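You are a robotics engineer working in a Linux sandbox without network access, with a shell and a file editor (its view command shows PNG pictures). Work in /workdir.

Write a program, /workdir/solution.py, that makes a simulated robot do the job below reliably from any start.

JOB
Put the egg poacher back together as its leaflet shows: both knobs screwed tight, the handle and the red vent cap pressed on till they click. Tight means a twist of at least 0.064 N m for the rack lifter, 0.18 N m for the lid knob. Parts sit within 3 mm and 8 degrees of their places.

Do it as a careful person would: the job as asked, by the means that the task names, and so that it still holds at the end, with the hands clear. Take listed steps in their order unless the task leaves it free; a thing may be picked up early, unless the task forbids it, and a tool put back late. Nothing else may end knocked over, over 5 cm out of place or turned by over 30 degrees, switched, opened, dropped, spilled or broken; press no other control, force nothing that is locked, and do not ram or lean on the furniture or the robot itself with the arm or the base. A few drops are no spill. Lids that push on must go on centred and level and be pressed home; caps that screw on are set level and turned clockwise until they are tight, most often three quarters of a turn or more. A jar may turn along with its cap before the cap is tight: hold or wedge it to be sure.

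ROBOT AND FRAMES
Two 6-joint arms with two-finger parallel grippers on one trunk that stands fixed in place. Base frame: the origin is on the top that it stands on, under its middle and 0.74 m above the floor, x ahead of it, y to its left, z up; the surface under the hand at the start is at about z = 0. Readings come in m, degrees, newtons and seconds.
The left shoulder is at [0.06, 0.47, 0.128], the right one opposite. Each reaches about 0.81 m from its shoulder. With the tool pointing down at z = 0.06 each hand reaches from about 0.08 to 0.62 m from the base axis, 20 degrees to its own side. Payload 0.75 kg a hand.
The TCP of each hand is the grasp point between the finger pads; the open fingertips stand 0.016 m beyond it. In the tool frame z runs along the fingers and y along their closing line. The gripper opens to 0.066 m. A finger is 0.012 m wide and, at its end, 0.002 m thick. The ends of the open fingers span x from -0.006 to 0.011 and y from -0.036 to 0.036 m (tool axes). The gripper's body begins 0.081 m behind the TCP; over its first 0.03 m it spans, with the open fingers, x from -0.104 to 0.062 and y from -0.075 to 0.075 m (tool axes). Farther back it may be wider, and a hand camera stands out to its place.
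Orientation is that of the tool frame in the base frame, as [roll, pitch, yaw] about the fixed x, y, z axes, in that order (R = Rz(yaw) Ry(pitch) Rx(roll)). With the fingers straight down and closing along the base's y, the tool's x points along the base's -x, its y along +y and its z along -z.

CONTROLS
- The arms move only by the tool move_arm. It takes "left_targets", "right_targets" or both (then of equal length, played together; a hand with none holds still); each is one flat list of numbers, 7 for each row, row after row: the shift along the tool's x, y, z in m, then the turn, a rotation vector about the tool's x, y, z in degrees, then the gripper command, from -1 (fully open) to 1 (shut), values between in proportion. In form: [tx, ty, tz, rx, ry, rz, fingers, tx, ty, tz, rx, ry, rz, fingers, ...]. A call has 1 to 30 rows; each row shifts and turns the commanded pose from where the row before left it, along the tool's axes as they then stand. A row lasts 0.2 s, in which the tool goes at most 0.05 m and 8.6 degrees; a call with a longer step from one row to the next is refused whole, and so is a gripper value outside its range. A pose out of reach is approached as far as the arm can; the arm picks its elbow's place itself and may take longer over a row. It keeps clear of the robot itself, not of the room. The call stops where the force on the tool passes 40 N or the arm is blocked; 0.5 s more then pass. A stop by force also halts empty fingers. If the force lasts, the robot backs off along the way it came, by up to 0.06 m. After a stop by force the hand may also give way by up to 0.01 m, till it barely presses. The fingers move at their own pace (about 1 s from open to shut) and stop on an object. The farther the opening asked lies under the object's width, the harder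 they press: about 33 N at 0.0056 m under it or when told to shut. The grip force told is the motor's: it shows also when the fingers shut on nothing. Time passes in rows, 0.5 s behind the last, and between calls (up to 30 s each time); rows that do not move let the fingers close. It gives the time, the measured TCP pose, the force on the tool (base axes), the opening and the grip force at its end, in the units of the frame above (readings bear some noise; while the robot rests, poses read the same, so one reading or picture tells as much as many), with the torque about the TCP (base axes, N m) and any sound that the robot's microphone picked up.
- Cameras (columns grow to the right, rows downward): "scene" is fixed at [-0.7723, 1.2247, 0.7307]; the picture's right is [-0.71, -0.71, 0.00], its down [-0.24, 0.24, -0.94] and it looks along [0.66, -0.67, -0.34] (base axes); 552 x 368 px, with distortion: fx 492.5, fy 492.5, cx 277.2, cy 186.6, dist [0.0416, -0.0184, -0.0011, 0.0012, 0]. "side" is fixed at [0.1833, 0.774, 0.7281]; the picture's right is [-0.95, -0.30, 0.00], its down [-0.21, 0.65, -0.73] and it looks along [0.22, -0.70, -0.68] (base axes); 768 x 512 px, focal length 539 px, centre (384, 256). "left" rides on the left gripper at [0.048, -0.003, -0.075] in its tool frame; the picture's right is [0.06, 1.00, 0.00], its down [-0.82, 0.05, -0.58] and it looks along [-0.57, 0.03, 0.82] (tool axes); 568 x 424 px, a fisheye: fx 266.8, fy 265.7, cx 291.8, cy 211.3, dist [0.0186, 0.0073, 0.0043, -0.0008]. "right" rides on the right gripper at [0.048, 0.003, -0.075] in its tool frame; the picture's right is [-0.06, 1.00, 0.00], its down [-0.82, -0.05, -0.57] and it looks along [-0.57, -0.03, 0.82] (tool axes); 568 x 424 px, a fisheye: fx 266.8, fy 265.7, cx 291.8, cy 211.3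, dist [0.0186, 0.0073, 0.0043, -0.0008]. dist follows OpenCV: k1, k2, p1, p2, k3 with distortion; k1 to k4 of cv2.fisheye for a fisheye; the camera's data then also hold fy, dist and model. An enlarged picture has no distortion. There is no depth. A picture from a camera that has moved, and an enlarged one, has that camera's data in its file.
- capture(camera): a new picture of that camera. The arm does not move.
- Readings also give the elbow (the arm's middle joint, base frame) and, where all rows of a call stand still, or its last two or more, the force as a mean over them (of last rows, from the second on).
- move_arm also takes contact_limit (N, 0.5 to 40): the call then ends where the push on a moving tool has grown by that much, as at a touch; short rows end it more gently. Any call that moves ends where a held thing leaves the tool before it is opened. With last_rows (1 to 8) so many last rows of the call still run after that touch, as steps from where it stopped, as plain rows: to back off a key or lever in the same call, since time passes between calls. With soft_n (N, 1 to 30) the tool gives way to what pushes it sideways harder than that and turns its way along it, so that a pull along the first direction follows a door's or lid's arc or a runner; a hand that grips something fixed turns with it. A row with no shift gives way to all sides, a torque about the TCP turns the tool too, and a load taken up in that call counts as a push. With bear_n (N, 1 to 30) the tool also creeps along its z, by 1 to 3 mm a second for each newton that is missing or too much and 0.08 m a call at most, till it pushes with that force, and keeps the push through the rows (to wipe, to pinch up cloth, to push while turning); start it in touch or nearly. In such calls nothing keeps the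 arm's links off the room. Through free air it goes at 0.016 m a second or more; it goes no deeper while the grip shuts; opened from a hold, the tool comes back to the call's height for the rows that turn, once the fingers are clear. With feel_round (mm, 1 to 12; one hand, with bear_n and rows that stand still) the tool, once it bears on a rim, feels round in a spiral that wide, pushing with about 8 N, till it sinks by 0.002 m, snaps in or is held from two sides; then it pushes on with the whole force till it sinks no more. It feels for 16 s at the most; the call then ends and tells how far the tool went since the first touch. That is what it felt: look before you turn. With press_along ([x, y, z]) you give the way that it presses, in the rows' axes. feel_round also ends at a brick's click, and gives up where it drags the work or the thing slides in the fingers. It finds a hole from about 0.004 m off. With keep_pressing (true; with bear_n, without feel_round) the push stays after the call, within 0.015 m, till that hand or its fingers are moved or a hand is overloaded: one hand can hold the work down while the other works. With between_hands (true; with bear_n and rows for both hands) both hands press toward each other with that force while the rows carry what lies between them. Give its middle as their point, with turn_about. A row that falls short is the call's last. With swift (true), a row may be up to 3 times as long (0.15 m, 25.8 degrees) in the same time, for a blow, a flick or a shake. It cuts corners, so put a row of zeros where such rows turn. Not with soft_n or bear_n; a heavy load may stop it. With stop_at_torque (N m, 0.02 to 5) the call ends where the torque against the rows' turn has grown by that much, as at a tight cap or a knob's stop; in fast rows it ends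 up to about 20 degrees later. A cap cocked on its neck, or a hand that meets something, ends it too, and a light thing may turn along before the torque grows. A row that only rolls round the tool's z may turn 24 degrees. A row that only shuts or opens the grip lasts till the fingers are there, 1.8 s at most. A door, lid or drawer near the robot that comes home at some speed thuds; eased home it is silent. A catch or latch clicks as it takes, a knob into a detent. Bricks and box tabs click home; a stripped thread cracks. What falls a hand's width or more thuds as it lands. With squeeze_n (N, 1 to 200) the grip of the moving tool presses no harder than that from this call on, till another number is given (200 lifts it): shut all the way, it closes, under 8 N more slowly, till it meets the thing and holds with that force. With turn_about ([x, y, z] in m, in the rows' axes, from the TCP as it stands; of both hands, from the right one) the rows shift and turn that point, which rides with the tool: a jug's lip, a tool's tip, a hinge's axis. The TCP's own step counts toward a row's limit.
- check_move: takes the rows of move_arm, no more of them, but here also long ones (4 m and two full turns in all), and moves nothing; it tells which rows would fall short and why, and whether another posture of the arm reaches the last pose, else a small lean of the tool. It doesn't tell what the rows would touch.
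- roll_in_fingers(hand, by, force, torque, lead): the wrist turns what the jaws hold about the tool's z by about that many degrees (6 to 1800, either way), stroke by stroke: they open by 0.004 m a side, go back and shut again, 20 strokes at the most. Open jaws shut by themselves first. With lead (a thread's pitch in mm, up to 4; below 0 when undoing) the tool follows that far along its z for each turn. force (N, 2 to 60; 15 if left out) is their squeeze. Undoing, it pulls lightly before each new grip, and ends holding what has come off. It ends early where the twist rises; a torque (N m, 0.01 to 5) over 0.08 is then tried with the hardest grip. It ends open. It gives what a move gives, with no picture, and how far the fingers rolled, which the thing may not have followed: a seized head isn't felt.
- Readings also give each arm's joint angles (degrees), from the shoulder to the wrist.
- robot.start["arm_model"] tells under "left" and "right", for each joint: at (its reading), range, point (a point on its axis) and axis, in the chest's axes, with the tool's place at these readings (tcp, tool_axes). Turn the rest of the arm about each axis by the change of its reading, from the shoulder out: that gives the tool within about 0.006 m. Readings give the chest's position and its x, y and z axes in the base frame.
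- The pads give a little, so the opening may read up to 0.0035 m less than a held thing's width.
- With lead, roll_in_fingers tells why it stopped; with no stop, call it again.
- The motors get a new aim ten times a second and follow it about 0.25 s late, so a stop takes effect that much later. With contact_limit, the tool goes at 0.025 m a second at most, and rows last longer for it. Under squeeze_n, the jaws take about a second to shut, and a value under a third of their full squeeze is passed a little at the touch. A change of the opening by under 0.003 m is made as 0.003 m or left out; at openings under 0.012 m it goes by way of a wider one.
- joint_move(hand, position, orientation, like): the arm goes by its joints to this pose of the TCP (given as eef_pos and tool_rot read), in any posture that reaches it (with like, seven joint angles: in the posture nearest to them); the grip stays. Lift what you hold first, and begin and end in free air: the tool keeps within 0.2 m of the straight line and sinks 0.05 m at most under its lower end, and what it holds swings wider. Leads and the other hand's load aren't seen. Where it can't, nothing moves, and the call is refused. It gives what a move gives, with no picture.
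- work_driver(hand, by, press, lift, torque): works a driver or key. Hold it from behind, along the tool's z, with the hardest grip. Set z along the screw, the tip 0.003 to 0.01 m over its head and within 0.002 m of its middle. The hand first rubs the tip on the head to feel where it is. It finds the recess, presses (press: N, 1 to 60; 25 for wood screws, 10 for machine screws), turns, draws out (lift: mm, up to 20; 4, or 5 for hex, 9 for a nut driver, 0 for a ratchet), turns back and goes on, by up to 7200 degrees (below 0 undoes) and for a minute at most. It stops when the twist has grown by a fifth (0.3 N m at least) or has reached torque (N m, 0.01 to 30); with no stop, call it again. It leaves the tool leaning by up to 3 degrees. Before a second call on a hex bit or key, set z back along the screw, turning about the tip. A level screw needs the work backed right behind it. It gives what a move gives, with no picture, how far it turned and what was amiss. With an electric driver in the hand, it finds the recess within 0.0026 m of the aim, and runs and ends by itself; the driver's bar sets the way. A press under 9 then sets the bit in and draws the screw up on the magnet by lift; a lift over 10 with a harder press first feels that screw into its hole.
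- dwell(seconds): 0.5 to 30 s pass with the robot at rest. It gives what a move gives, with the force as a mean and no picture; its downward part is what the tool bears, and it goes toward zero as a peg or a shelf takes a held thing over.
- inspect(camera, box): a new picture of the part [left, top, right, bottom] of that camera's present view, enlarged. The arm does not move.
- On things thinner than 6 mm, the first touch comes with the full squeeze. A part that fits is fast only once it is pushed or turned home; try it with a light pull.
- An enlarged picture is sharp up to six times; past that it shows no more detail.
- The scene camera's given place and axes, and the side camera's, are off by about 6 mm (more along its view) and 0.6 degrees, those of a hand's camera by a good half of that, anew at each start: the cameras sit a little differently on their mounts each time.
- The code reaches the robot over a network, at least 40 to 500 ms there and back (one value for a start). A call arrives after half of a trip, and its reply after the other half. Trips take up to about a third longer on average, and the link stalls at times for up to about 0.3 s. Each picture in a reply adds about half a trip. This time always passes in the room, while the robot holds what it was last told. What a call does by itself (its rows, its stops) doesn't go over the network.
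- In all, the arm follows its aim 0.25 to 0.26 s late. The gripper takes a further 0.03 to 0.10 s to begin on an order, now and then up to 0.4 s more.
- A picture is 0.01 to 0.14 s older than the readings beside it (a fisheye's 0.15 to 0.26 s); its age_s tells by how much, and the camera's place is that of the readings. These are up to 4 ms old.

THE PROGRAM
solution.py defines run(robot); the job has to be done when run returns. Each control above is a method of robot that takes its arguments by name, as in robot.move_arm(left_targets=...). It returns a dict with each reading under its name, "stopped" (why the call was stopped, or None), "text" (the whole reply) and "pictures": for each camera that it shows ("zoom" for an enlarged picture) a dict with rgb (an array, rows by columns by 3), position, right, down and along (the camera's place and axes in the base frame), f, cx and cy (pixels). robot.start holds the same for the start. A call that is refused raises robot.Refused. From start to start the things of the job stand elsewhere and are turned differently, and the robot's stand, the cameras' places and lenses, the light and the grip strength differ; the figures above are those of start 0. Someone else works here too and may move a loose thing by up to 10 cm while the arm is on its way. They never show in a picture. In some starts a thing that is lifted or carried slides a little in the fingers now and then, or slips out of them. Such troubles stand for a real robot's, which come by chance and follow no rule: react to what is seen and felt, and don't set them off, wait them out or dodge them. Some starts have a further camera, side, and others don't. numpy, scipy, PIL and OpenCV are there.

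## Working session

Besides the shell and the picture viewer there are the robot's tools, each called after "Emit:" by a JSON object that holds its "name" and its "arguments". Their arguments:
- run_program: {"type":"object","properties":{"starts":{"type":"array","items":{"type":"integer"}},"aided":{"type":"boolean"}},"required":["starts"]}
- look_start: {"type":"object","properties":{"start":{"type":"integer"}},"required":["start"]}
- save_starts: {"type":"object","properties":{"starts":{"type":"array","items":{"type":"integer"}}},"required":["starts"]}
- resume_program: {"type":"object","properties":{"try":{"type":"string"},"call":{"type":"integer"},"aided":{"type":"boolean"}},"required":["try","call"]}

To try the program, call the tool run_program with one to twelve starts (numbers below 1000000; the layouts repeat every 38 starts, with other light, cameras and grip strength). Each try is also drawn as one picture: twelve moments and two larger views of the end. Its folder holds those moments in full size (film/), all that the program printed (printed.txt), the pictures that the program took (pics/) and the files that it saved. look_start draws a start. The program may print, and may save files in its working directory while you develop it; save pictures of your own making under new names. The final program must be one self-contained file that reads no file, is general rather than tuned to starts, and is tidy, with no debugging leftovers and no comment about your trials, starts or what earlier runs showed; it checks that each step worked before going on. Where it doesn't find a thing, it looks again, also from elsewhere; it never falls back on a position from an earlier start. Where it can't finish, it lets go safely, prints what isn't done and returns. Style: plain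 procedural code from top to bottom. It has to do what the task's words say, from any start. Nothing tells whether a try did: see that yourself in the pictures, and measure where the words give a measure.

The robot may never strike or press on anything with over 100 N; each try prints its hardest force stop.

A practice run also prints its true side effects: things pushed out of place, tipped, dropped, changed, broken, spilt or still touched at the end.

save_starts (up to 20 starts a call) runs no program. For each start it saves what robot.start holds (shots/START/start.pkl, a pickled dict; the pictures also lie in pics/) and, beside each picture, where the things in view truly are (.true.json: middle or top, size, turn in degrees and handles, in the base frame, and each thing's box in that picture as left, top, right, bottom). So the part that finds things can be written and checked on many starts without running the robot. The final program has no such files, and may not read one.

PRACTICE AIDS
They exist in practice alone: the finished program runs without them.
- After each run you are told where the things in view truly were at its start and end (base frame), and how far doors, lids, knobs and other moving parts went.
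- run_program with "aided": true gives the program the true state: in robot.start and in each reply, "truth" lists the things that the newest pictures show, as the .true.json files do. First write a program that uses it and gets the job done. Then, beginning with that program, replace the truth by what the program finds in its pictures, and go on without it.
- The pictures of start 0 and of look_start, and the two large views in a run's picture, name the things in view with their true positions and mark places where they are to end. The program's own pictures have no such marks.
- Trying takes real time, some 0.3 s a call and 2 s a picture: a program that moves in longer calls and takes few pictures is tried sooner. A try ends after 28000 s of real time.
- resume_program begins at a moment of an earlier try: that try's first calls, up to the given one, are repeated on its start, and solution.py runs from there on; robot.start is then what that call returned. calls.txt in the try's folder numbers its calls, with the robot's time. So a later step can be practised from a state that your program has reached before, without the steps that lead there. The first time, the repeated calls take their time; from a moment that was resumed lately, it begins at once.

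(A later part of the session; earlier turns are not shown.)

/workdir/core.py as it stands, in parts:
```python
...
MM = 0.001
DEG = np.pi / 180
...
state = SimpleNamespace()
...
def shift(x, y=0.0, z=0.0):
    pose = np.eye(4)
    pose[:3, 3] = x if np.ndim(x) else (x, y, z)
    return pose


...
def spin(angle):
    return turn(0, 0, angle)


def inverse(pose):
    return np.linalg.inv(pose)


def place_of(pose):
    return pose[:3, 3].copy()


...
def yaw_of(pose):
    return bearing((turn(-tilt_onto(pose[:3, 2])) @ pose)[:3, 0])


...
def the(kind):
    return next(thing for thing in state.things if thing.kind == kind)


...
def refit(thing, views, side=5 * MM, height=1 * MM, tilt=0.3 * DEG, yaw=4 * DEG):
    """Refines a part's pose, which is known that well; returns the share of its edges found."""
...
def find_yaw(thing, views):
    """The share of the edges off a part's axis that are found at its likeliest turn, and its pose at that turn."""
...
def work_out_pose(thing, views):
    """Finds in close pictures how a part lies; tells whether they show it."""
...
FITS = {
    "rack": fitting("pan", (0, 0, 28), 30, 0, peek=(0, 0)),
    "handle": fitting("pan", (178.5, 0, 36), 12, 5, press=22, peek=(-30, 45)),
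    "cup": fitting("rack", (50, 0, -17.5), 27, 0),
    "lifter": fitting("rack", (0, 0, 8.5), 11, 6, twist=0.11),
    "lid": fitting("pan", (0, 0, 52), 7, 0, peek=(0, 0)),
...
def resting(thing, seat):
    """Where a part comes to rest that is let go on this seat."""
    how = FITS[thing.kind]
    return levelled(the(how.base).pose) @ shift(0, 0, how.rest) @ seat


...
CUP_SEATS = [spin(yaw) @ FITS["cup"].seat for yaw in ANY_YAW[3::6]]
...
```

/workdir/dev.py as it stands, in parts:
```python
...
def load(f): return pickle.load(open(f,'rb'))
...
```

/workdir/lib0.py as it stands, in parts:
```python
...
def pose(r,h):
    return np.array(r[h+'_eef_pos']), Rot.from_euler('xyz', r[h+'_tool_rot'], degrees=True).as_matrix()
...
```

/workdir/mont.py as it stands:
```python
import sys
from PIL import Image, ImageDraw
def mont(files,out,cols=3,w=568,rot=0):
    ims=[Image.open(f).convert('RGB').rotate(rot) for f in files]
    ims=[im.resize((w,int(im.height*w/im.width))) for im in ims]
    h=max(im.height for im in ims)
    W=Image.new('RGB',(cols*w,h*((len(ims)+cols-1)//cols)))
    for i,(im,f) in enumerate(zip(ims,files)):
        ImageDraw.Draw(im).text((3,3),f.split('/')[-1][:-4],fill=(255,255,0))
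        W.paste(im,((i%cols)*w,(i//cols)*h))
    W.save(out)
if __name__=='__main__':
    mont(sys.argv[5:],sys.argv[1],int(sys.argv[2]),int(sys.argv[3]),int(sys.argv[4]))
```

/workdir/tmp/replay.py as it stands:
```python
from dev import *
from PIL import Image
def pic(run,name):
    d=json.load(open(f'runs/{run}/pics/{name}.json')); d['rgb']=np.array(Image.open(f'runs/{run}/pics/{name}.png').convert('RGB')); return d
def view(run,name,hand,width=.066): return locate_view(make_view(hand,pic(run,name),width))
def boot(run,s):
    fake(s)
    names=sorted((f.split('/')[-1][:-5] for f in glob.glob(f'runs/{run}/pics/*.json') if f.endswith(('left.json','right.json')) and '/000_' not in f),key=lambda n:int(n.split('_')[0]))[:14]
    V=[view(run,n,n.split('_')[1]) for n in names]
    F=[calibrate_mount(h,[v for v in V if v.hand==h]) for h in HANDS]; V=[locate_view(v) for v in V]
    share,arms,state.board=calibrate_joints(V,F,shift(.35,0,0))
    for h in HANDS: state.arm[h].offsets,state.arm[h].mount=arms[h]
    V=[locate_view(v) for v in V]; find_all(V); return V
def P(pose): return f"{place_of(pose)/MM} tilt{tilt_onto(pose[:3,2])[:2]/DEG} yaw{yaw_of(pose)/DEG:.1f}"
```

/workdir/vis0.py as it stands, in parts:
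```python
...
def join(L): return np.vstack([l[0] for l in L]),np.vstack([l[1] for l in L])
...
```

Emit:
{"name": "run_program", "arguments": {"starts": [159,160,161,162,163,164,165,166,167,168,169,186], "aided": false}}

```text
start 159: the program ran to its end; ended at 1358 s after 1119 calls; force stops 0; side effects: none; picture: runs/067_start159/film.png
truly, at the start (base frame, m): poacher pan middle [0.405, -0.001, 0.041], turned -90.0 degrees; poacher rack middle [0.275, -0.25, 0.022], turned -90.0 degrees; poaching cup middle [0.15, 0.346, 0.022], turned 11.0 degrees; poaching cup middle [0.235, 0.213, 0.034], turned -125.0 degrees; poaching cup middle [0.235, 0.111, 0.034], turned -65.0 degrees; poaching cup middle [0.122, -0.028, 0.022], turned -25.0 degrees; poacher lid middle [0.41, 0.25, 0.032], turned -90.0 degrees; finger guard middle [0.109, 0.148, 0.004], turned 57.0 degrees; rack lifter middle [0.416, -0.158, 0.024], turned -136.0 degrees; lid knob middle [0.49, -0.13, 0.027], turned -90.0 degrees; vent cap middle [0.271, 0.384, 0.02], turned -3.0 degrees; poacher handle middle [0.472, -0.25, 0.021], turned -44.0 degrees; poacher board middle [0.35, 0.015, 0.006], turned -90.0 degrees; egg poacher leaflet middle [0.644, 0.235, 0.133], turned -90.0 degrees; grease filter leaflet middle [0.644, -0.205, 0.133], turned -90.0 degrees
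truly, at the end (base frame, m): poacher pan middle [0.363, -0.015, 0.041], turned -87.0 degrees; poacher rack middle [0.363, 0.002, 0.05], turned -88.0 degrees; poaching cup middle [0.325, 0.038, 0.047], turned 48.0 degrees; poaching cup middle [0.397, 0.04, 0.047], turned -44.0 degrees; poaching cup middle [0.328, -0.036, 0.047], turned 137.0 degrees; poaching cup middle [0.401, -0.033, 0.047], turned -133.0 degrees; poacher lid middle [0.363, 0.002, 0.084], turned -86.0 degrees; finger guard middle [0.362, 0.002, 0.09], turned 103.0 degrees; rack lifter middle [0.363, 0.002, 0.061], turned -86.0 degrees; lid knob middle [0.363, 0.002, 0.108], turned -102.0 degrees; vent cap middle [0.409, 0.005, 0.096], turned 46.0 degrees; poacher handle middle [0.372, -0.178, 0.057], turned -87.0 degrees; egg poacher leaflet middle [0.644, 0.235, 0.133], turned -90.0 degrees; grease filter leaflet middle [0.644, -0.205, 0.133], turned -90.0 degrees; poacher board middle [0.35, 0.015, 0.006], turned -90.0 degrees
fitting the rack: the rack is no longer where it was
The egg poacher is put together.

start 160: the program ran to its end; ended at 1640 s after 1115 calls; force stops 0; side effects: none; picture: runs/067_start160/film.png
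truly, at the start (base frame, m): poacher pan middle [0.405, -0.001, 0.041], turned -90.0 degrees; poacher rack middle [0.273, -0.283, 0.022], turned -115.0 degrees; poaching cup middle [0.143, 0.342, 0.022], turned -123.0 degrees; poaching cup middle [0.235, 0.213, 0.034], turned -125.0 degrees; poaching cup middle [0.235, 0.111, 0.034], turned -65.0 degrees; poaching cup middle [0.119, 0.088, 0.022], turned 37.0 degrees; poacher lid middle [0.41, 0.25, 0.032], turned -90.0 degrees; finger guard middle [0.093, -0.025, 0.004], turned -98.0 degrees; rack lifter middle [0.444, -0.325, 0.024], turned 1.0 degrees; lid knob middle [0.49, -0.13, 0.027], turned -90.0 degrees; vent cap middle [0.27, 0.386, 0.02], turned -165.0 degrees; poacher handle middle [0.48, -0.26, 0.021], turned -90.0 degrees; poacher board middle [0.35, 0.015, 0.006], turned -90.0 degrees; grease filter leaflet middle [0.644, -0.205, 0.133], turned -90.0 degrees; egg poacher leaflet middle [0.641, 0.249, 0.133], turned -90.0 degrees
truly, at the end (base frame, m): poacher pan middle [0.376, -0.036, 0.041], turned -92.0 degrees; poacher rack middle [0.375, -0.019, 0.05], turned -91.0 degrees; poaching cup middle [0.34, 0.018, 0.047], turned 43.0 degrees; poaching cup middle [0.413, 0.017, 0.047], turned -44.0 degrees; poaching cup middle [0.339, -0.054, 0.047], turned 132.0 degrees; poaching cup middle [0.411, -0.056, 0.047], turned -136.0 degrees; poacher lid middle [0.376, -0.018, 0.084], turned -91.0 degrees; finger guard middle [0.376, -0.019, 0.09], turned 39.0 degrees; rack lifter middle [0.375, -0.019, 0.061], turned 52.0 degrees; lid knob middle [0.376, -0.018, 0.108], turned -103.0 degrees; vent cap middle [0.422, -0.019, 0.096], turned 92.0 degrees; poacher handle middle [0.369, -0.199, 0.057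], turned -93.0 degrees; egg poacher leaflet middle [0.641, 0.249, 0.133], turned -90.0 degrees; grease filter leaflet middle [0.644, -0.205, 0.133], turned -90.0 degrees; poacher board middle [0.35, 0.015, 0.006], turned -90.0 degrees
fitting the lifter: the lifter is no longer where it was
The egg poacher is put together.

start 161: the program ran to its end; ended at 1625 s after 1174 calls; force stops 0; side effects: none; picture: runs/067_start161/film.png
truly, at the start (base frame, m): poacher pan middle [0.405, -0.051, 0.041], turned -90.0 degrees; poacher rack middle [0.275, -0.3, 0.022], turned -90.0 degrees; poaching cup middle [0.207, 0.311, 0.034], turned -25.0 degrees; poaching cup middle [0.235, 0.163, 0.034], turned -125.0 degrees; poaching cup middle [0.129, -0.006, 0.022], turned -78.0 degrees; poaching cup middle [0.235, -0.041, 0.034], turned -100.0 degrees; poacher lid middle [0.41, 0.2, 0.032], turned -90.0 degrees; finger guard middle [0.205, -0.13, 0.016], turned -90.0 degrees; rack lifter middle [0.11, -0.179, 0.012], turned 179.0 degrees; lid knob middle [0.424, -0.27, 0.027], turned 125.0 degrees; vent cap middle [0.287, 0.356, 0.02], turned -125.0 degrees; poacher handle middle [0.48, -0.31, 0.021], turned -90.0 degrees; poacher board middle [0.35, -0.035, 0.006], turned -90.0 degrees; egg poacher leaflet middle [0.644, 0.185, 0.133], turned -90.0 degrees; grease filter leaflet middle [0.644, -0.255, 0.133], turned -90.0 degrees
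truly, at the end (base frame, m): poacher pan middle [0.399, -0.056, 0.041], turned -89.0 degrees; poacher rack middle [0.4, -0.039, 0.05], turned -89.0 degrees; poaching cup middle [0.362, -0.003, 0.047], turned 45.0 degrees; poaching cup middle [0.435, -0.002, 0.047], turned -44.0 degrees; poaching cup middle [0.363, -0.076, 0.047], turned 136.0 degrees; poaching cup middle [0.437, -0.075, 0.047], turned -135.0 degrees; poacher lid middle [0.399, -0.038, 0.084], turned -89.0 degrees; finger guard middle [0.399, -0.039, 0.09], turned -113.0 degrees; rack lifter middle [0.4, -0.039, 0.061], turned -120.0 degrees; lid knob middle [0.399, -0.038, 0.108], turned 123.0 degrees; vent cap middle [0.445, -0.037, 0.096], turned -94.0 degrees; poacher handle middle [0.402, -0.218, 0.057], turned -89.0 degrees; grease filter leaflet middle [0.644, -0.255, 0.133], turned -90.0 degrees; egg poacher leaflet middle [0.644, 0.185, 0.133], turned -90.0 degrees; poacher board middle [0.35, -0.035, 0.006], turned -90.0 degrees
The egg poacher is put together.

start 162: the program ran to its end; ended at 1398 s after 1064 calls; force stops 0; side effects: none; picture: runs/067_start162/film.png
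truly, at the start (base frame, m): poacher pan middle [0.405, -0.001, 0.041], turned -90.0 degrees; poacher rack middle [0.275, -0.25, 0.022], turned -90.0 degrees; poaching cup middle [0.2, 0.324, 0.034], turned 54.0 degrees; poaching cup middle [0.235, 0.213, 0.034], turned -125.0 degrees; poaching cup middle [0.117, -0.051, 0.022], turned -159.0 degrees; poaching cup middle [0.235, 0.009, 0.034], turned -100.0 degrees; poacher lid middle [0.41, 0.25, 0.032], turned -90.0 degrees; finger guard middle [0.205, -0.08, 0.016], turned -90.0 degrees; rack lifter middle [0.265, -0.1, 0.024], turned -44.0 degrees; lid knob middle [0.423, -0.251, 0.027], turned 35.0 degrees; vent cap middle [0.305, 0.445, 0.02], turned -141.0 degrees; poacher handle middle [0.494, -0.285, 0.021], turned -91.0 degrees; poacher board middle [0.35, 0.015, 0.006], turned -90.0 degrees; grease filter leaflet middle [0.644, -0.205, 0.133], turned -90.0 degrees; egg poacher leaflet middle [0.644, 0.235, 0.133], turned -90.0 degrees
truly, at the end (base frame, m): poacher pan middle [0.371, -0.039, 0.041], turned -88.0 degrees; poacher rack middle [0.372, -0.021, 0.05], turned -88.0 degrees; poaching cup middle [0.334, 0.013, 0.047], turned 48.0 degrees; poaching cup middle [0.406, 0.015, 0.047], turned -39.0 degrees; poaching cup middle [0.41, -0.056, 0.047], turned -133.0 degrees; poaching cup middle [0.337, -0.059, 0.047], turned 136.0 degrees; poacher lid middle [0.372, -0.023, 0.084], turned -89.0 degrees; finger guard middle [0.371, -0.023, 0.09], turned -113.0 degrees; rack lifter middle [0.372, -0.021, 0.061], turned -41.0 degrees; lid knob middle [0.372, -0.023, 0.108], turned 42.0 degrees; vent cap middle [0.418, -0.023, 0.096], turned 99.0 degrees; poacher handle middle [0.375, -0.202,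 0.057], turned -88.0 degrees; egg poacher leaflet middle [0.644, 0.235, 0.133], turned -90.0 degrees; grease filter leaflet middle [0.644, -0.205, 0.133], turned -90.0 degrees; poacher board middle [0.35, 0.015, 0.006], turned -90.0 degrees
The egg poacher is put together.

start 163: the program ran to its end; ended at 1523 s after 1109 calls; force stops 0; side effects: none; picture: runs/067_start163/film.png
truly, at the start (base frame, m): poacher pan middle [0.404, 0.026, 0.041], turned -90.0 degrees; poacher rack middle [0.326, -0.282, 0.022], turned -179.0 degrees; poaching cup middle [0.205, 0.413, 0.034], turned 150.0 degrees; poaching cup middle [0.234, 0.239, 0.034], turned -125.0 degrees; poaching cup middle [0.113, 0.127, 0.022], turned 68.0 degrees; poaching cup middle [0.235, 0.035, 0.034], turned -100.0 degrees; poacher lid middle [0.409, 0.277, 0.032], turned -90.0 degrees; finger guard middle [0.205, -0.054, 0.016], turned -90.0 degrees; rack lifter middle [0.199, -0.142, 0.024], turned 109.0 degrees; lid knob middle [0.358, -0.146, 0.027], turned -137.0 degrees; vent cap middle [0.35, 0.451, 0.02], turned -69.0 degrees; poacher handle middle [0.48, -0.234, 0.021], turned -90.0 degrees; poacher board middle [0.349, 0.042, 0.006], turned -90.0 degrees; grease filter leaflet middle [0.644, -0.205, 0.133], turned -90.0 degrees; egg poacher leaflet middle [0.644, 0.235, 0.133], turned -90.0 degrees
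truly, at the end (base frame, m): poacher pan middle [0.373, -0.037, 0.041], turned -91.0 degrees; poacher rack middle [0.376, -0.02, 0.05], turned 180.0 degrees; poaching cup middle [0.339, 0.017, 0.047], turned 46.0 degrees; poaching cup middle [0.41, 0.015, 0.047], turned -45.0 degrees; poaching cup middle [0.339, -0.057, 0.047], turned 135.0 degrees; poaching cup middle [0.412, -0.057, 0.047], turned -137.0 degrees; poacher lid middle [0.374, -0.021, 0.084], turned -94.0 degrees; finger guard middle [0.373, -0.021, 0.09], turned -101.0 degrees; rack lifter middle [0.376, -0.02, 0.061], turned 96.0 degrees; lid knob middle [0.374, -0.021, 0.108], turned -139.0 degrees; vent cap middle [0.42, -0.024, 0.096], turned -132.0 degrees; poacher handle middle [0.369, -0.2, 0.057], turned -91.0 degrees; egg poacher leaflet middle [0.644, 0.235, 0.133], turned -90.0 degrees; grease filter leaflet middle [0.644, -0.205, 0.133], turned -90.0 degrees; poacher board middle [0.35, 0.042, 0.006], turned -90.0 degrees
fitting the rack: the rack is no longer where it was
The egg poacher is put together.

start 164: the program ran to its end; ended at 1435 s after 1138 calls; force stops 0; side effects: none; picture: runs/067_start164/film.png
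truly, at the start (base frame, m): poacher pan middle [0.405, -0.001, 0.041], turned -90.0 degrees; poacher rack middle [0.275, -0.25, 0.022], turned -90.0 degrees; poaching cup middle [0.234, 0.361, 0.034], turned 117.0 degrees; poaching cup middle [0.202, 0.233, 0.034], turned -15.0 degrees; poaching cup middle [0.235, 0.111, 0.034], turned -65.0 degrees; poaching cup middle [0.115, 0.109, 0.022], turned -154.0 degrees; poacher lid middle [0.41, 0.25, 0.032], turned -90.0 degrees; finger guard middle [0.205, -0.08, 0.016], turned -90.0 degrees; rack lifter middle [0.436, -0.291, 0.024], turned -175.0 degrees; lid knob middle [0.434, -0.159, 0.027], turned -133.0 degrees; vent cap middle [0.402, 0.385, 0.02], turned -56.0 degrees; poacher handle middle [0.503, -0.309, 0.021], turned -91.0 degrees; poacher board middle [0.35, 0.015, 0.006], turned -90.0 degrees; grease filter leaflet middle [0.644, -0.205, 0.133], turned -90.0 degrees; egg poacher leaflet middle [0.644, 0.235, 0.133], turned -90.0 degrees
truly, at the end (base frame, m): poacher pan middle [0.374, -0.047, 0.041], turned -93.0 degrees; poacher rack middle [0.373, -0.033, 0.05], turned -91.0 degrees; poaching cup middle [0.337, 0.0, 0.048], turned 55.0 degrees; poaching cup middle [0.409, 0.0, 0.047], turned -42.0 degrees; poaching cup middle [0.338, -0.068, 0.047], turned 134.0 degrees; poaching cup middle [0.409, -0.071, 0.047], turned -140.0 degrees; poacher lid middle [0.376, -0.031, 0.084], turned -94.0 degrees; finger guard middle [0.375, -0.032, 0.09], turned -102.0 degrees; rack lifter middle [0.373, -0.033, 0.061], turned -143.0 degrees; lid knob middle [0.376, -0.031, 0.108], turned -52.0 degrees; vent cap middle [0.422, -0.034, 0.096], turned -116.0 degrees; poacher handle middle [0.366, -0.21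, 0.057], turned -93.0 degrees; egg poacher leaflet middle [0.644, 0.235, 0.133], turned -90.0 degrees; grease filter leaflet middle [0.644, -0.205, 0.133], turned -90.0 degrees; poacher board middle [0.35, 0.015, 0.006], turned -90.0 degrees
The egg poacher is put together.

start 165: the program ran to its end; ended at 1345 s after 1061 calls; force stops 0; side effects: none; picture: runs/067_start165/film.png
truly, at the start (base frame, m): poacher pan middle [0.409, 0.028, 0.041], turned -90.0 degrees; poacher rack middle [0.272, -0.319, 0.022], turned -47.0 degrees; poaching cup middle [0.212, 0.351, 0.034], turned 127.0 degrees; poaching cup middle [0.239, 0.241, 0.034], turned -125.0 degrees; poaching cup middle [0.112, 0.164, 0.022], turned 133.0 degrees; poaching cup middle [0.128, 0.006, 0.022], turned 95.0 degrees; poacher lid middle [0.414, 0.279, 0.032], turned -90.0 degrees; finger guard middle [0.209, -0.051, 0.016], turned -90.0 degrees; rack lifter middle [0.443, -0.326, 0.024], turned -27.0 degrees; lid knob middle [0.494, -0.102, 0.027], turned -90.0 degrees; vent cap middle [0.297, 0.405, 0.02], turned 35.0 degrees; poacher handle middle [0.484, -0.232, 0.021], turned -90.0 degrees; poacher board middle [0.354, 0.044, 0.006], turned -90.0 degrees; grease filter leaflet middle [0.644, -0.205, 0.133], turned -90.0 degrees; egg poacher leaflet middle [0.644, 0.235, 0.133], turned -90.0 degrees
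truly, at the end (base frame, m): poacher pan middle [0.364, -0.043, 0.041], turned -92.0 degrees; poacher rack middle [0.364, -0.025, 0.05], turned -93.0 degrees; poaching cup middle [0.33, 0.012, 0.047], turned 44.0 degrees; poaching cup middle [0.402, 0.009, 0.047], turned -47.0 degrees; poaching cup middle [0.328, -0.059, 0.047], turned 132.0 degrees; poaching cup middle [0.399, -0.064, 0.047], turned -136.0 degrees; poacher lid middle [0.365, -0.027, 0.084], turned -93.0 degrees; finger guard middle [0.365, -0.028, 0.09], turned -103.0 degrees; rack lifter middle [0.364, -0.025, 0.061], turned 12.0 degrees; lid knob middle [0.365, -0.027, 0.108], turned -51.0 degrees; vent cap middle [0.411, -0.03, 0.096], turned -59.0 degrees; poacher handle middle [0.357, -0.206, 0.057], turned -93.0 degrees; egg poacher leaflet middle [0.644, 0.235, 0.133], turned -90.0 degrees; grease filter leaflet middle [0.644, -0.205, 0.133], turned -90.0 degrees; poacher board middle [0.354, 0.044, 0.006], turned -90.0 degrees
The egg poacher is put together.

start 166: the program ran to its end; ended at 1333 s after 1014 calls; force stops 0; side effects: none; picture: runs/067_start166/film.png
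truly, at the start (base frame, m): poacher pan middle [0.405, -0.001, 0.041], turned -90.0 degrees; poacher rack middle [0.275, -0.25, 0.022], turned -90.0 degrees; poaching cup middle [0.155, 0.319, 0.028], turned -65.0 degrees; poaching cup middle [0.235, 0.213, 0.034], turned -125.0 degrees; poaching cup middle [0.122, 0.087, 0.022], turned 65.0 degrees; poaching cup middle [0.235, 0.009, 0.034], turned -100.0 degrees; poacher lid middle [0.425, 0.336, 0.032], turned 180.0 degrees; finger guard middle [0.088, -0.043, 0.004], turned -65.0 degrees; rack lifter middle [0.199, -0.131, 0.024], turned -171.0 degrees; lid knob middle [0.41, -0.182, 0.027], turned 108.0 degrees; vent cap middle [0.282, 0.468, 0.008], turned -31.0 degrees; poacher handle middle [0.47, -0.339, 0.021], turned -74.0 degrees; poacher board middle [0.35, 0.015, 0.006], turned -90.0 degrees; egg poacher leaflet middle [0.644, 0.235, 0.133], turned -90.0 degrees; grease filter leaflet middle [0.644, -0.205, 0.133], turned -90.0 degrees
truly, at the end (base frame, m): poacher pan middle [0.388, -0.031, 0.041], turned -95.0 degrees; poacher rack middle [0.388, -0.013, 0.05], turned -97.0 degrees; poaching cup middle [0.357, 0.027, 0.047], turned 37.0 degrees; poaching cup middle [0.429, 0.019, 0.047], turned -55.0 degrees; poaching cup middle [0.346, -0.045, 0.047], turned 131.0 degrees; poaching cup middle [0.42, -0.055, 0.047], turned -144.0 degrees; poacher lid middle [0.388, -0.015, 0.084], turned -94.0 degrees; finger guard middle [0.388, -0.016, 0.09], turned 82.0 degrees; rack lifter middle [0.388, -0.013, 0.061], turned -178.0 degrees; lid knob middle [0.388, -0.015, 0.108], turned 99.0 degrees; vent cap middle [0.434, -0.018, 0.096], turned 13.0 degrees; poacher handle middle [0.375, -0.193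, 0.057], turned -95.0 degrees; egg poacher leaflet middle [0.644, 0.235, 0.133], turned -90.0 degrees; grease filter leaflet middle [0.644, -0.205, 0.133], turned -90.0 degrees; poacher board middle [0.35, 0.015, 0.006], turned -90.0 degrees
The egg poacher is put together.

start 167: the program ran to its end; ended at 1643 s after 1096 calls; force stops 0; side effects: none; picture: runs/067_start167/film.png
truly, at the start (base frame, m): poacher pan middle [0.399, -0.004, 0.041], turned -90.0 degrees; poacher rack middle [0.308, -0.296, 0.022], turned -134.0 degrees; poaching cup middle [0.236, 0.363, 0.034], turned -60.0 degrees; poaching cup middle [0.23, 0.21, 0.034], turned -125.0 degrees; poaching cup middle [0.229, 0.108, 0.034], turned -65.0 degrees; poaching cup middle [0.229, 0.006, 0.034], turned -100.0 degrees; poacher lid middle [0.404, 0.247, 0.032], turned -90.0 degrees; finger guard middle [0.105, 0.005, 0.004], turned -147.0 degrees; rack lifter middle [0.211, -0.125, 0.024], turned 41.0 degrees; lid knob middle [0.484, -0.133, 0.027], turned -90.0 degrees; vent cap middle [0.294, 0.439, 0.02], turned 47.0 degrees; poacher handle middle [0.474, -0.264, 0.021], turned -90.0 degrees; poacher board middle [0.344, 0.012, 0.006], turned -90.0 degrees; grease filter leaflet middle [0.644, -0.205, 0.133], turned -90.0 degrees; egg poacher leaflet middle [0.644, 0.235, 0.133], turned -90.0 degrees
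truly, at the end (base frame, m): poacher pan middle [0.366, -0.031, 0.041], turned -94.0 degrees; poacher rack middle [0.366, -0.013, 0.05], turned -93.0 degrees; poaching cup middle [0.332, 0.024, 0.047], turned 44.0 degrees; poaching cup middle [0.404, 0.022, 0.047], turned -47.0 degrees; poaching cup middle [0.327, -0.048, 0.047], turned 134.0 degrees; poaching cup middle [0.401, -0.052, 0.047], turned -140.0 degrees; poacher lid middle [0.368, -0.014, 0.084], turned -92.0 degrees; finger guard middle [0.367, -0.014, 0.09], turned -41.0 degrees; rack lifter middle [0.366, -0.013, 0.061], turned 42.0 degrees; lid knob middle [0.368, -0.014, 0.108], turned -103.0 degrees; vent cap middle [0.413, -0.016, 0.096], turned -64.0 degrees; poacher handle middle [0.356, -0.193, 0.057], turned -94.0 degrees; egg poacher leaflet middle [0.644, 0.235, 0.133], turned -90.0 degrees; grease filter leaflet middle [0.644, -0.205, 0.133], turned -90.0 degrees
fitting the cup: the cup is no longer where it was
The egg poacher is put together.

start 168: the program ran to its end; ended at 1341 s after 1021 calls; force stops 0; side effects: none; picture: runs/067_start168/film.png
truly, at the start (base frame, m): poacher pan middle [0.405, -0.001, 0.041], turned -90.0 degrees; poacher rack middle [0.275, -0.25, 0.022], turned -90.0 degrees; poaching cup middle [0.213, 0.396, 0.034], turned -60.0 degrees; poaching cup middle [0.235, 0.213, 0.034], turned -125.0 degrees; poaching cup middle [0.235, 0.111, 0.034], turned -65.0 degrees; poaching cup middle [0.119, 0.045, 0.022], turned 78.0 degrees; poacher lid middle [0.41, 0.25, 0.032], turned -90.0 degrees; finger guard middle [0.098, -0.048, 0.004], turned -154.0 degrees; rack lifter middle [0.411, -0.319, 0.024], turned -49.0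 degrees; lid knob middle [0.427, -0.251, 0.027], turned -156.0 degrees; vent cap middle [0.294, 0.435, 0.02], turned -64.0 degrees; poacher handle middle [0.48, -0.26, 0.021], turned -90.0 degrees; poacher board middle [0.35, 0.015, 0.006], turned -90.0 degrees; grease filter leaflet middle [0.644, -0.205, 0.133], turned -90.0 degrees; egg poacher leaflet middle [0.644, 0.235, 0.133], turned -90.0 degrees
truly, at the end (base frame, m): poacher pan middle [0.376, -0.034, 0.041], turned -91.0 degrees; poacher rack middle [0.375, -0.017, 0.05], turned -89.0 degrees; poaching cup middle [0.338, 0.018, 0.047], turned 44.0 degrees; poaching cup middle [0.41, 0.021, 0.047], turned -44.0 degrees; poaching cup middle [0.339, -0.054, 0.047], turned 139.0 degrees; poaching cup middle [0.413, -0.051, 0.047], turned -134.0 degrees; poacher lid middle [0.376, -0.016, 0.084], turned -91.0 degrees; finger guard middle [0.376, -0.016, 0.09], turned 129.0 degrees; rack lifter middle [0.375, -0.017, 0.061], turned -15.0 degrees; lid knob middle [0.376, -0.016, 0.108], turned -145.0 degrees; vent cap middle [0.422, -0.016, 0.096], turned -54.0 degrees; poacher handle middle [0.372, -0.196, 0.057], turned -91.0 degrees; grease filter leaflet middle [0.644, -0.205, 0.133], turned -90.0 degrees; egg poacher leaflet middle [0.644, 0.235, 0.133], turned -90.0 degrees
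The egg poacher is put together.

start 169: the program ran to its end; ended at 1617 s after 1003 calls; force stops 0; side effects: none; picture: runs/067_start169/film.png
truly, at the start (base frame, m): poacher pan middle [0.405, -0.001, 0.041], turned -90.0 degrees; poacher rack middle [0.275, -0.25, 0.022], turned -90.0 degrees; poaching cup middle [0.178, 0.331, 0.034], turned -101.0 degrees; poaching cup middle [0.235, 0.213, 0.034], turned -125.0 degrees; poaching cup middle [0.235, 0.111, 0.034], turned -65.0 degrees; poaching cup middle [0.129, 0.14, 0.022], turned -101.0 degrees; poacher lid middle [0.41, 0.25, 0.032], turned -90.0 degrees; finger guard middle [0.095, 0.044, 0.004], turned -108.0 degrees; rack lifter middle [0.418, -0.197, 0.024], turned 96.0 degrees; lid knob middle [0.49, -0.13, 0.027], turned -90.0 degrees; vent cap middle [0.345, 0.449, 0.02], turned 38.0 degrees; poacher handle middle [0.479, -0.237, 0.021], turned -77.0 degrees; poacher board middle [0.35, 0.015, 0.006], turned -90.0 degrees; grease filter leaflet middle [0.644, -0.205, 0.133], turned -90.0 degrees; egg poacher leaflet middle [0.644, 0.235, 0.133], turned -90.0 degrees
truly, at the end (base frame, m): poacher pan middle [0.369, -0.039, 0.041], turned -92.0 degrees; poacher rack middle [0.37, -0.022, 0.05], turned -93.0 degrees; poaching cup middle [0.335, 0.016, 0.047], turned 43.0 degrees; poaching cup middle [0.407, 0.012, 0.047], turned -47.0 degrees; poaching cup middle [0.405, -0.061, 0.047], turned -140.0 degrees; poaching cup middle [0.332, -0.056, 0.047], turned 135.0 degrees; poacher lid middle [0.369, -0.022, 0.084], turned -93.0 degrees; finger guard middle [0.369, -0.023, 0.09], turned -21.0 degrees; rack lifter middle [0.37, -0.022, 0.061], turned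 113.0 degrees; lid knob middle [0.369, -0.022, 0.108], turned -64.0 degrees; vent cap middle [0.415, -0.024, 0.096], turned -10.0 degrees; poacher handle middle [0.364, -0.202, 0.057], turned -92.0 degrees; grease filter leaflet middle [0.644, -0.205, 0.133], turned -90.0 degrees; egg poacher leaflet middle [0.644, 0.235, 0.133], turned -90.0 degrees; poacher board middle [0.35, 0.015, 0.006], turned -90.0 degrees
The egg poacher is put together.

start 186: the program ran to its end; ended at 1438 s after 1180 calls; force stops 0; side effects: none; picture: runs/067_start186/film.png
truly, at the start (base frame, m): poacher pan middle [0.405, -0.001, 0.041], turned -90.0 degrees; poacher rack middle [0.275, -0.25, 0.022], turned -90.0 degrees; poaching cup middle [0.149, 0.348, 0.022], turned -52.0 degrees; poaching cup middle [0.235, 0.213, 0.034], turned -125.0 degrees; poaching cup middle [0.115, 0.071, 0.022], turned 83.0 degrees; poaching cup middle [0.235, 0.009, 0.034], turned -100.0 degrees; poacher lid middle [0.41, 0.25, 0.032], turned -90.0 degrees; finger guard middle [0.1, -0.025, 0.004], turned -170.0 degrees; rack lifter middle [0.422, -0.149, 0.024], turned 148.0 degrees; lid knob middle [0.415, -0.31, 0.027], turned -130.0 degrees; vent cap middle [0.374, 0.469, 0.008], turned -157.0 degrees; poacher handle middle [0.48, -0.26, 0.021], turned -90.0 degrees; poacher board middle [0.35, 0.015, 0.006], turned -90.0 degrees; egg poacher leaflet middle [0.644, 0.235, 0.133], turned -90.0 degrees; grease filter leaflet middle [0.644, -0.205, 0.133], turned -90.0 degrees
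truly, at the end (base frame, m): poacher pan middle [0.378, -0.04, 0.041], turned -92.0 degrees; poacher rack middle [0.379, -0.023, 0.05], turned -92.0 degrees; poaching cup middle [0.343, 0.015, 0.047], turned 42.0 degrees; poaching cup middle [0.417, 0.013, 0.047], turned -46.0 degrees; poaching cup middle [0.34, -0.058, 0.047], turned 138.0 degrees; poaching cup middle [0.414, -0.06, 0.047], turned -139.0 degrees; poacher lid middle [0.379, -0.022, 0.084], turned -91.0 degrees; finger guard middle [0.38, -0.022, 0.09], turned 99.0 degrees; rack lifter middle [0.379, -0.023, 0.061], turned 122.0 degrees; lid knob middle [0.379, -0.022, 0.108], turned -92.0 degrees; vent cap middle [0.425, -0.023, 0.096], turned 70.0 degrees; poacher handle middle [0.372, -0.203, 0.057], turned -92.0 degrees; egg poacher leaflet middle [0.644, 0.235, 0.133], turned -90.0 degrees; grease filter leaflet middle [0.644, -0.205, 0.133], turned -90.0 degrees; poacher board middle [0.35, 0.015, 0.006], turned -90.0 degrees
fitting the rack: the rack slipped out of the fingers
fitting the rack: the rack is no longer where it was
The egg poacher is put together.
```

```bash
cd /workdir; python3 - <<'EOF'
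import json,glob
fs=sorted(glob.glob('runs/067_start164/pics/*.json'),key=lambda f:int(f.split('/')[-1].split('_')[0]))
out=[]
for f in fs:
    d=json.load(open(f)); n=f.split('/')[-1][:-5]
    if int(n.split('_')[0])>330: out.append(f"{n.split('_')[0]}({d['position'][0]*1000:.0f},{d['position'][1]*1000:.0f},{d['position'][2]*1000:.0f})")
print(' '.join(out)); print(d.keys())
EOF
```

```text
331(391,-123,175) 339(141,265,209) 342(386,210,217) 347(243,29,169) 364(237,40,154) 370(338,30,188) 372(338,30,187) 380(322,0,164) 394(322,1,176) 401(103,391,213) 404(354,330,209) 408(145,276,159) 424(142,277,145) 430(374,91,188) 432(374,91,187) 439(384,72,159) 455(384,71,166) 461(136,517,212) 464(78,268,208) 469(178,380,183) 483(178,382,164) 489(372,82,204) 491(372,82,203) 503(349,63,180) 518(348,63,185) 525(288,-377,203) 529(352,-138,187) 536(386,-317,146) 549(386,-313,134) 555(326,-97,182) 557(326,-98,182) 565(342,-76,154) 582(341,-74,178) 589(334,-78,194) 656(279,-196,252) 660(186,29,241) 664(237,-336,247) 667(233,-69,246) 672(336,-75,187) 706(277,-197,246) 710(187,30,240) 715(237,-343,249) 718(236,-71,245) 723(279,-196,246) 728(189,32,239) 733(283,-191,224) 737(503,-221,226) 742(278,-197,246) 746(187,32,240) 751(389,-237,226) 755(160,-57,219) 761(280,-197,246) 765(188,31,240) 770(338,-116,197) 788(337,-115,173) 794(372,-139,206) 796(371,-138,206) 804(350,-116,178) 818(349,-119,189) 824(313,172,251) 827(163,-37,250) 831(234,344,225) 834(502,428,236) 839(355,296,156) 854(355,295,137) 860(322,14,193) 862(322,14,192) 867(324,15,171) 876(323,15,196) 883(231,427,194) 886(438,554,184) 890(322,386,113) 904(321,384,104) 910(367,56,192) 912(367,56,191) 919(377,34,163) 941(165,-250,195) 949(378,-125,194) 957(189,-135,134) 976(189,-135,124) 982(323,-105,216) 984(323,-105,216) 993(344,-80,187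) 1008(341,-76,201) 1017(310,-279,199) 1020(557,-282,196) 1027(392,-116,153) 1041(394,-117,130) 1045(332,-99,235) 1047(332,-99,235) 1058(344,-75,199) 1074(343,-74,226) 1080(335,-80,239) 1131(236,-168,281) 1135(477,-202,283) 1139(240,-346,246) 1142(236,-75,246) 1147(333,-80,230) 1185(277,-203,282) 1189(177,-23,277) 1193(235,-340,247) 1196(234,-74,247)
dict_keys(['position', 'right', 'down', 'along', 'f', 'cx', 'cy', 'age_s'])
```

Emit:
{"name": "save_starts", "arguments": {"starts": [164]}}

```text
shots/164: start.pkl, pics/000_scene.true.json, pics/000_right.true.json, pics/000_left.true.json, pics/000_side.true.json
```

```bash
cd /workdir && P=runs/067_start164/pics; python3 mont.py tmp/a.png 5 300 0 $(for n in 518 582 656 660 706 710 723 728 733 737 742 746 751 755 761 765 770 794 804 818 824 827 862 876 ; do echo $P/${n}_zoom.png; done)
```

```text
(no output)
```

View /workdir/tmp/a.png

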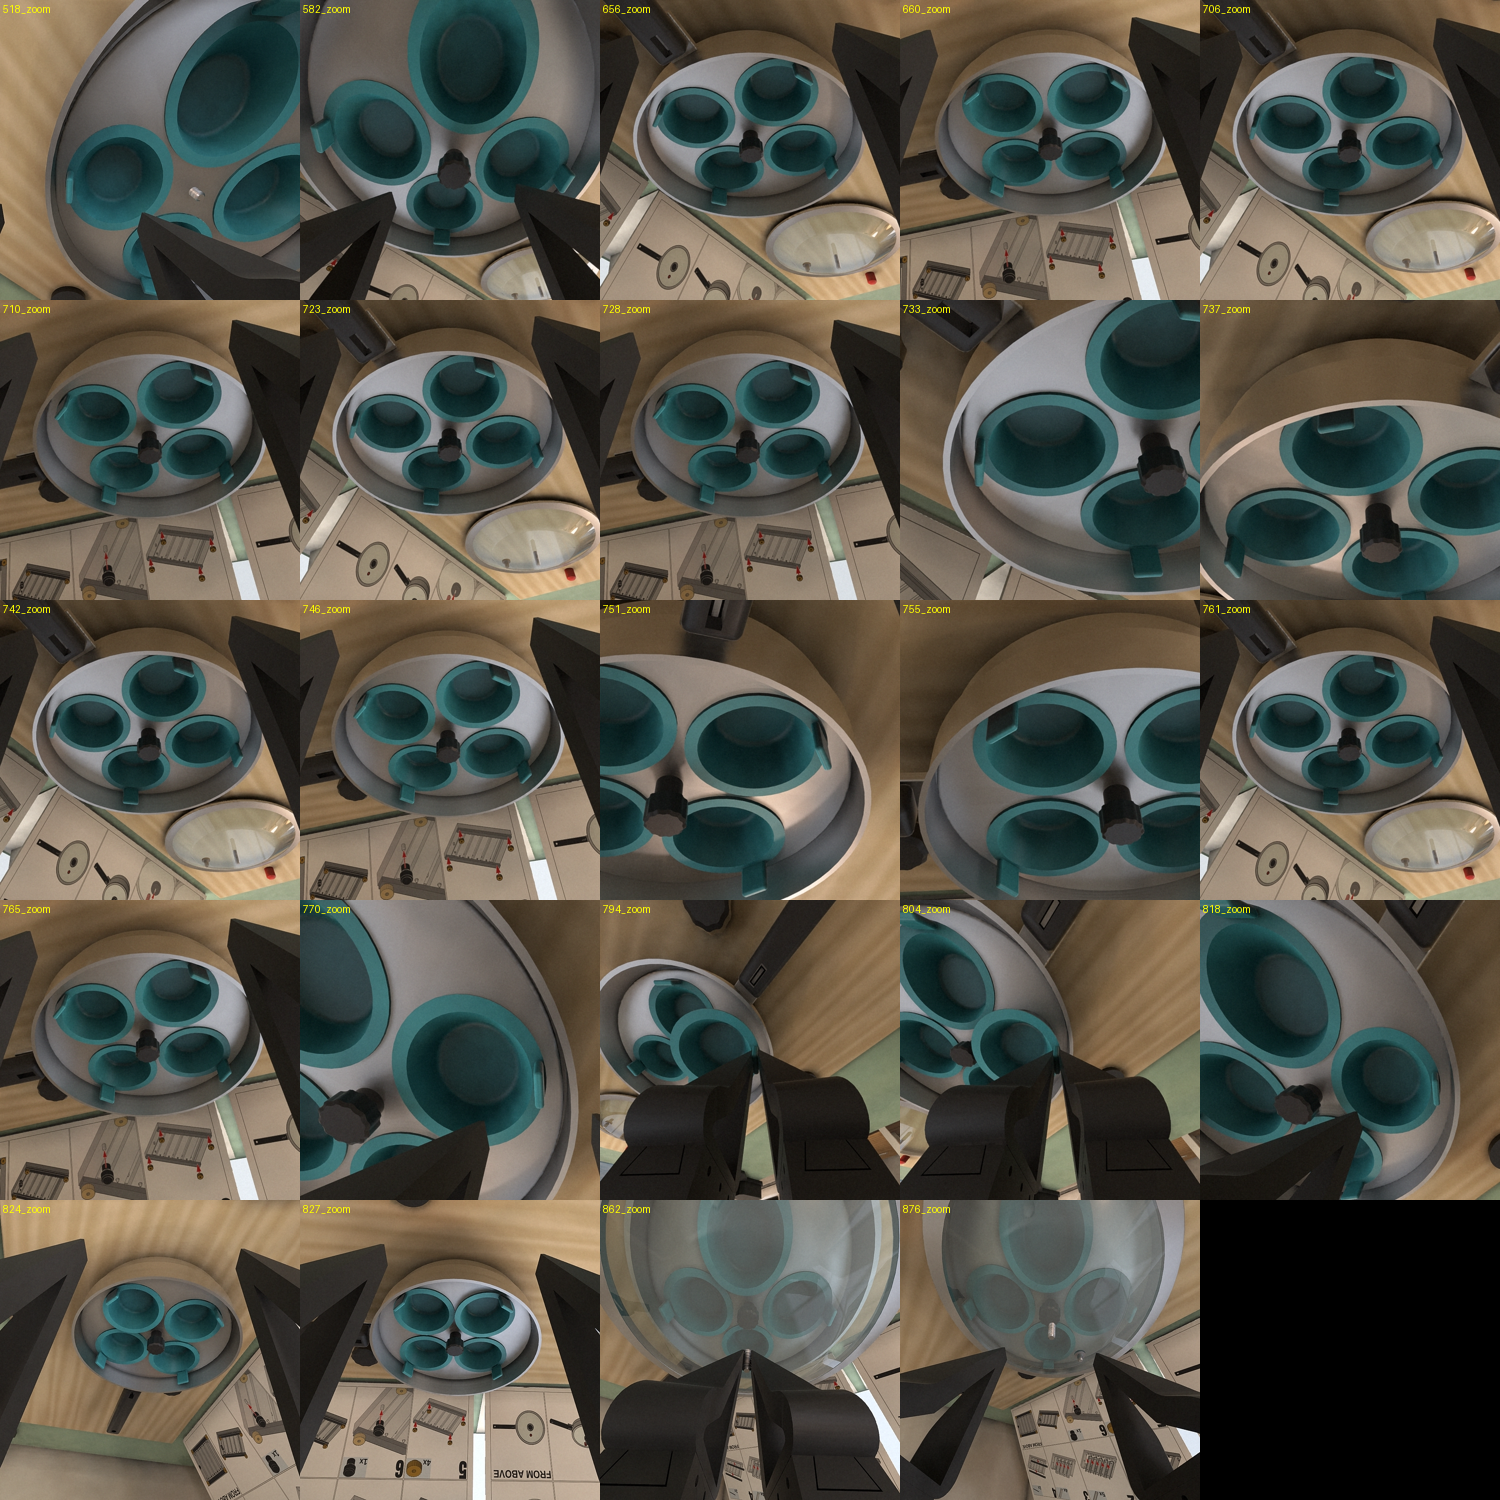

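```bash
cd /workdir && cat > tmp/r164.py <<'EOF'
sys_=__import__('sys'); sys_.path.insert(0,'/workdir/tmp')
from replay import *
R='067_start164'
V=boot(R,164); print('board',P(state.board))
pan,rack,lift=the('pan'),the('rack'),the('lifter')
off=place_of(state.board)-[.35,.015,0]
pan.pose=shift(off+[.375,-.031,.012])@spin(-93*DEG)
rack.pose=resting(rack,FITS['rack'].seat); rack.base=pan
h=the('handle'); h.pose=pan.pose@FITS['handle'].seat; h.base=pan
cups=[t for t in state.things if t.kind=='cup']
for c,seat in zip(cups,CUP_SEATS): c.pose=resting(c,seat); c.base=rack
lift.pose=resting(lift,FITS['lifter'].seat); lift.base=rack
for names,hand in (((656,660),'right'),((706,710),'right'),((723,728),'right'),((742,746),'right'),((761,765),'right'),((824,827),'left')):
    vs=[view(R,f'{n}_zoom',hand) for n in names]
    ok=work_out_pose(rack,vs); print(names,ok,'rack',P(rack.pose),'pan',P(pan.pose))
    for c,seat in zip(cups,CUP_SEATS):
        pose,c.base=c.pose,None
        s=refit(c,vs,side=3*MM,height=2.5*MM,tilt=2*DEG); k,p=find_yaw(c,vs); m=inverse(resting(c,seat))@p
        print('    ',(place_of(c.pose)[:2]-off[:2])/MM,f'{s:.2f} {k:.2f}',P(m),'abs yaw',round(yaw_of(p)/DEG-90,1))
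        c.pose,c.base=pose,rack
EOF
./py tmp/r164.py
```

```text
board [351.73  17.32   0.  ] tilt[0. 0.] yaw0.4
(656, 660) True rack [377.93 -23.52  42.26] tilt[ 0.   -0.05] yaw-102.5 pan [378.07 -23.57  14.27] tilt[-0.1  -0.29] yaw-93.0
     [404.56 -68.51] 0.52 0.71 [ 1.22  0.99 -0.19] tilt[ 0.28 -0.24] yaw-0.8 abs yaw -148.3
     [416.98   0.96] 0.54 0.72 [-1.21  0.68  2.  ] tilt[0.5  1.94] yaw3.9 abs yaw -53.6
     [347.53  17.14] 0.50 0.75 [1.66 1.06 1.66] tilt[ 0.3  -0.04] yaw3.0 abs yaw 35.5
     [332.79 -53.69] 0.61 0.86 [1.57 0.15 2.02] tilt[0.3 1.8] yaw-7.0 abs yaw -244.4
(706, 710) True rack [379.08 -23.31  41.65] tilt[-0.03 -0.09] yaw-92.1 pan [379.22 -23.36  14.08] tilt[-0.11 -0.29] yaw-93.0
     [412.86 -62.77] 0.57 0.83 [1.39 0.78 0.11] tilt[ 0.25 -0.48] yaw-1.0 abs yaw -138.1
     [412.67   7.86] 0.58 0.78 [-1.32  0.53  2.13] tilt[-0.27  0.58] yaw3.7 abs yaw -43.5
     [342.03  11.35] 0.57 0.66 [1.13 0.74 1.4 ] tilt[0.47 0.73] yaw0.9 abs yaw 43.8
     [338.36 -61.56] 0.52 0.91 [ 3.02 -0.17  1.23] tilt[ 0.62 -0.59] yaw-9.7 abs yaw -236.8
(723, 728) True rack [379.09 -23.53  41.96] tilt[ 0.   -0.07] yaw-92.2 pan [379.24 -23.59  14.36] tilt[-0.12 -0.31] yaw-92.9
     [412.78 -62.69] 0.56 0.85 [1.11 0.95 0.07] tilt[ 0.21 -0.53] yaw-1.0 abs yaw -138.2
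     [412.86   8.41] 0.55 0.79 [-0.67  1.    1.74] tilt[-0.29  0.39] yaw3.2 abs yaw -44.0
     [342.07  11.42] 0.56 0.65 [1.32 0.55 1.32] tilt[0.43 0.82] yaw3.0 abs yaw 45.8
     [338.29 -61.85] 0.52 0.91 [ 3.13 -0.14  1.55] tilt[ 1.11 -0.3 ] yaw-9.3 abs yaw -236.5
(742, 746) True rack [379.35 -23.62  41.7 ] tilt[-0.01 -0.1 ] yaw-92.2 pan [379.5  -23.68  14.31] tilt[-0.12 -0.31] yaw-92.9
     [412.82 -63.09] 0.57 0.87 [1.18 0.58 0.32] tilt[ 0.17 -0.63] yaw-1.0 abs yaw -138.2
     [413.24   8.32] 0.57 0.75 [-0.58  0.92  1.66] tilt[-0.37  0.25] yaw3.5 abs yaw -43.7
     [342.26  11.21] 0.55 0.66 [1.28 0.7  1.66] tilt[0.47 0.87] yaw3.5 abs yaw 46.3
     [339.96 -61.34] 0.46 0.91 [1.68 0.38 2.14] tilt[0.14 0.3 ] yaw-9.3 abs yaw -236.5
(761, 765) True rack [379.37 -23.72  41.89] tilt[-0.02 -0.06] yaw-92.2 pan [379.53 -23.78  14.29] tilt[-0.12 -0.33] yaw-92.9
     [412.93 -63.03] 0.57 0.84 [1.12 0.75 0.11] tilt[ 0.23 -0.48] yaw-1.1 abs yaw -138.3
     [413.2    8.11] 0.54 0.77 [-0.71  0.88  1.68] tilt[-0.3   0.34] yaw3.1 abs yaw -44.1
     [342.41  11.14] 0.57 0.68 [1.21 0.58 1.3 ] tilt[0.44 1.  ] yaw0.9 abs yaw 43.7
     [339.89 -61.09] 0.50 0.84 [1.52 0.06 2.05] tilt[1.26 2.06] yaw-7.2 abs yaw -234.4
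(824, 827) True rack [374.05 -30.24  40.82] tilt[ 0.01 -0.05] yaw-89.8 pan [374.2  -30.17  13.51] tilt[ 0.14 -0.31] yaw-92.9
     [406.93 -69.09] 0.80 0.86 [ 0.3  -1.57  2.34] tilt[ 0.2  -0.14] yaw-3.8 abs yaw -138.6
     [405.96   2.04] 0.82 0.83 [-1.75  0.48  2.69] tilt[ 0.47 -0.69] yaw3.7 abs yaw -41.0
     [333.94  -1.68] 0.65 0.79 [-1.01  5.11  3.8 ] tilt[3.5  1.21] yaw10.4 abs yaw 55.6
     [335.7 -69.1] 0.74 0.88 [ 1.74 -0.27  1.72] tilt[-0.38 -1.03] yaw1.2 abs yaw -223.6
```

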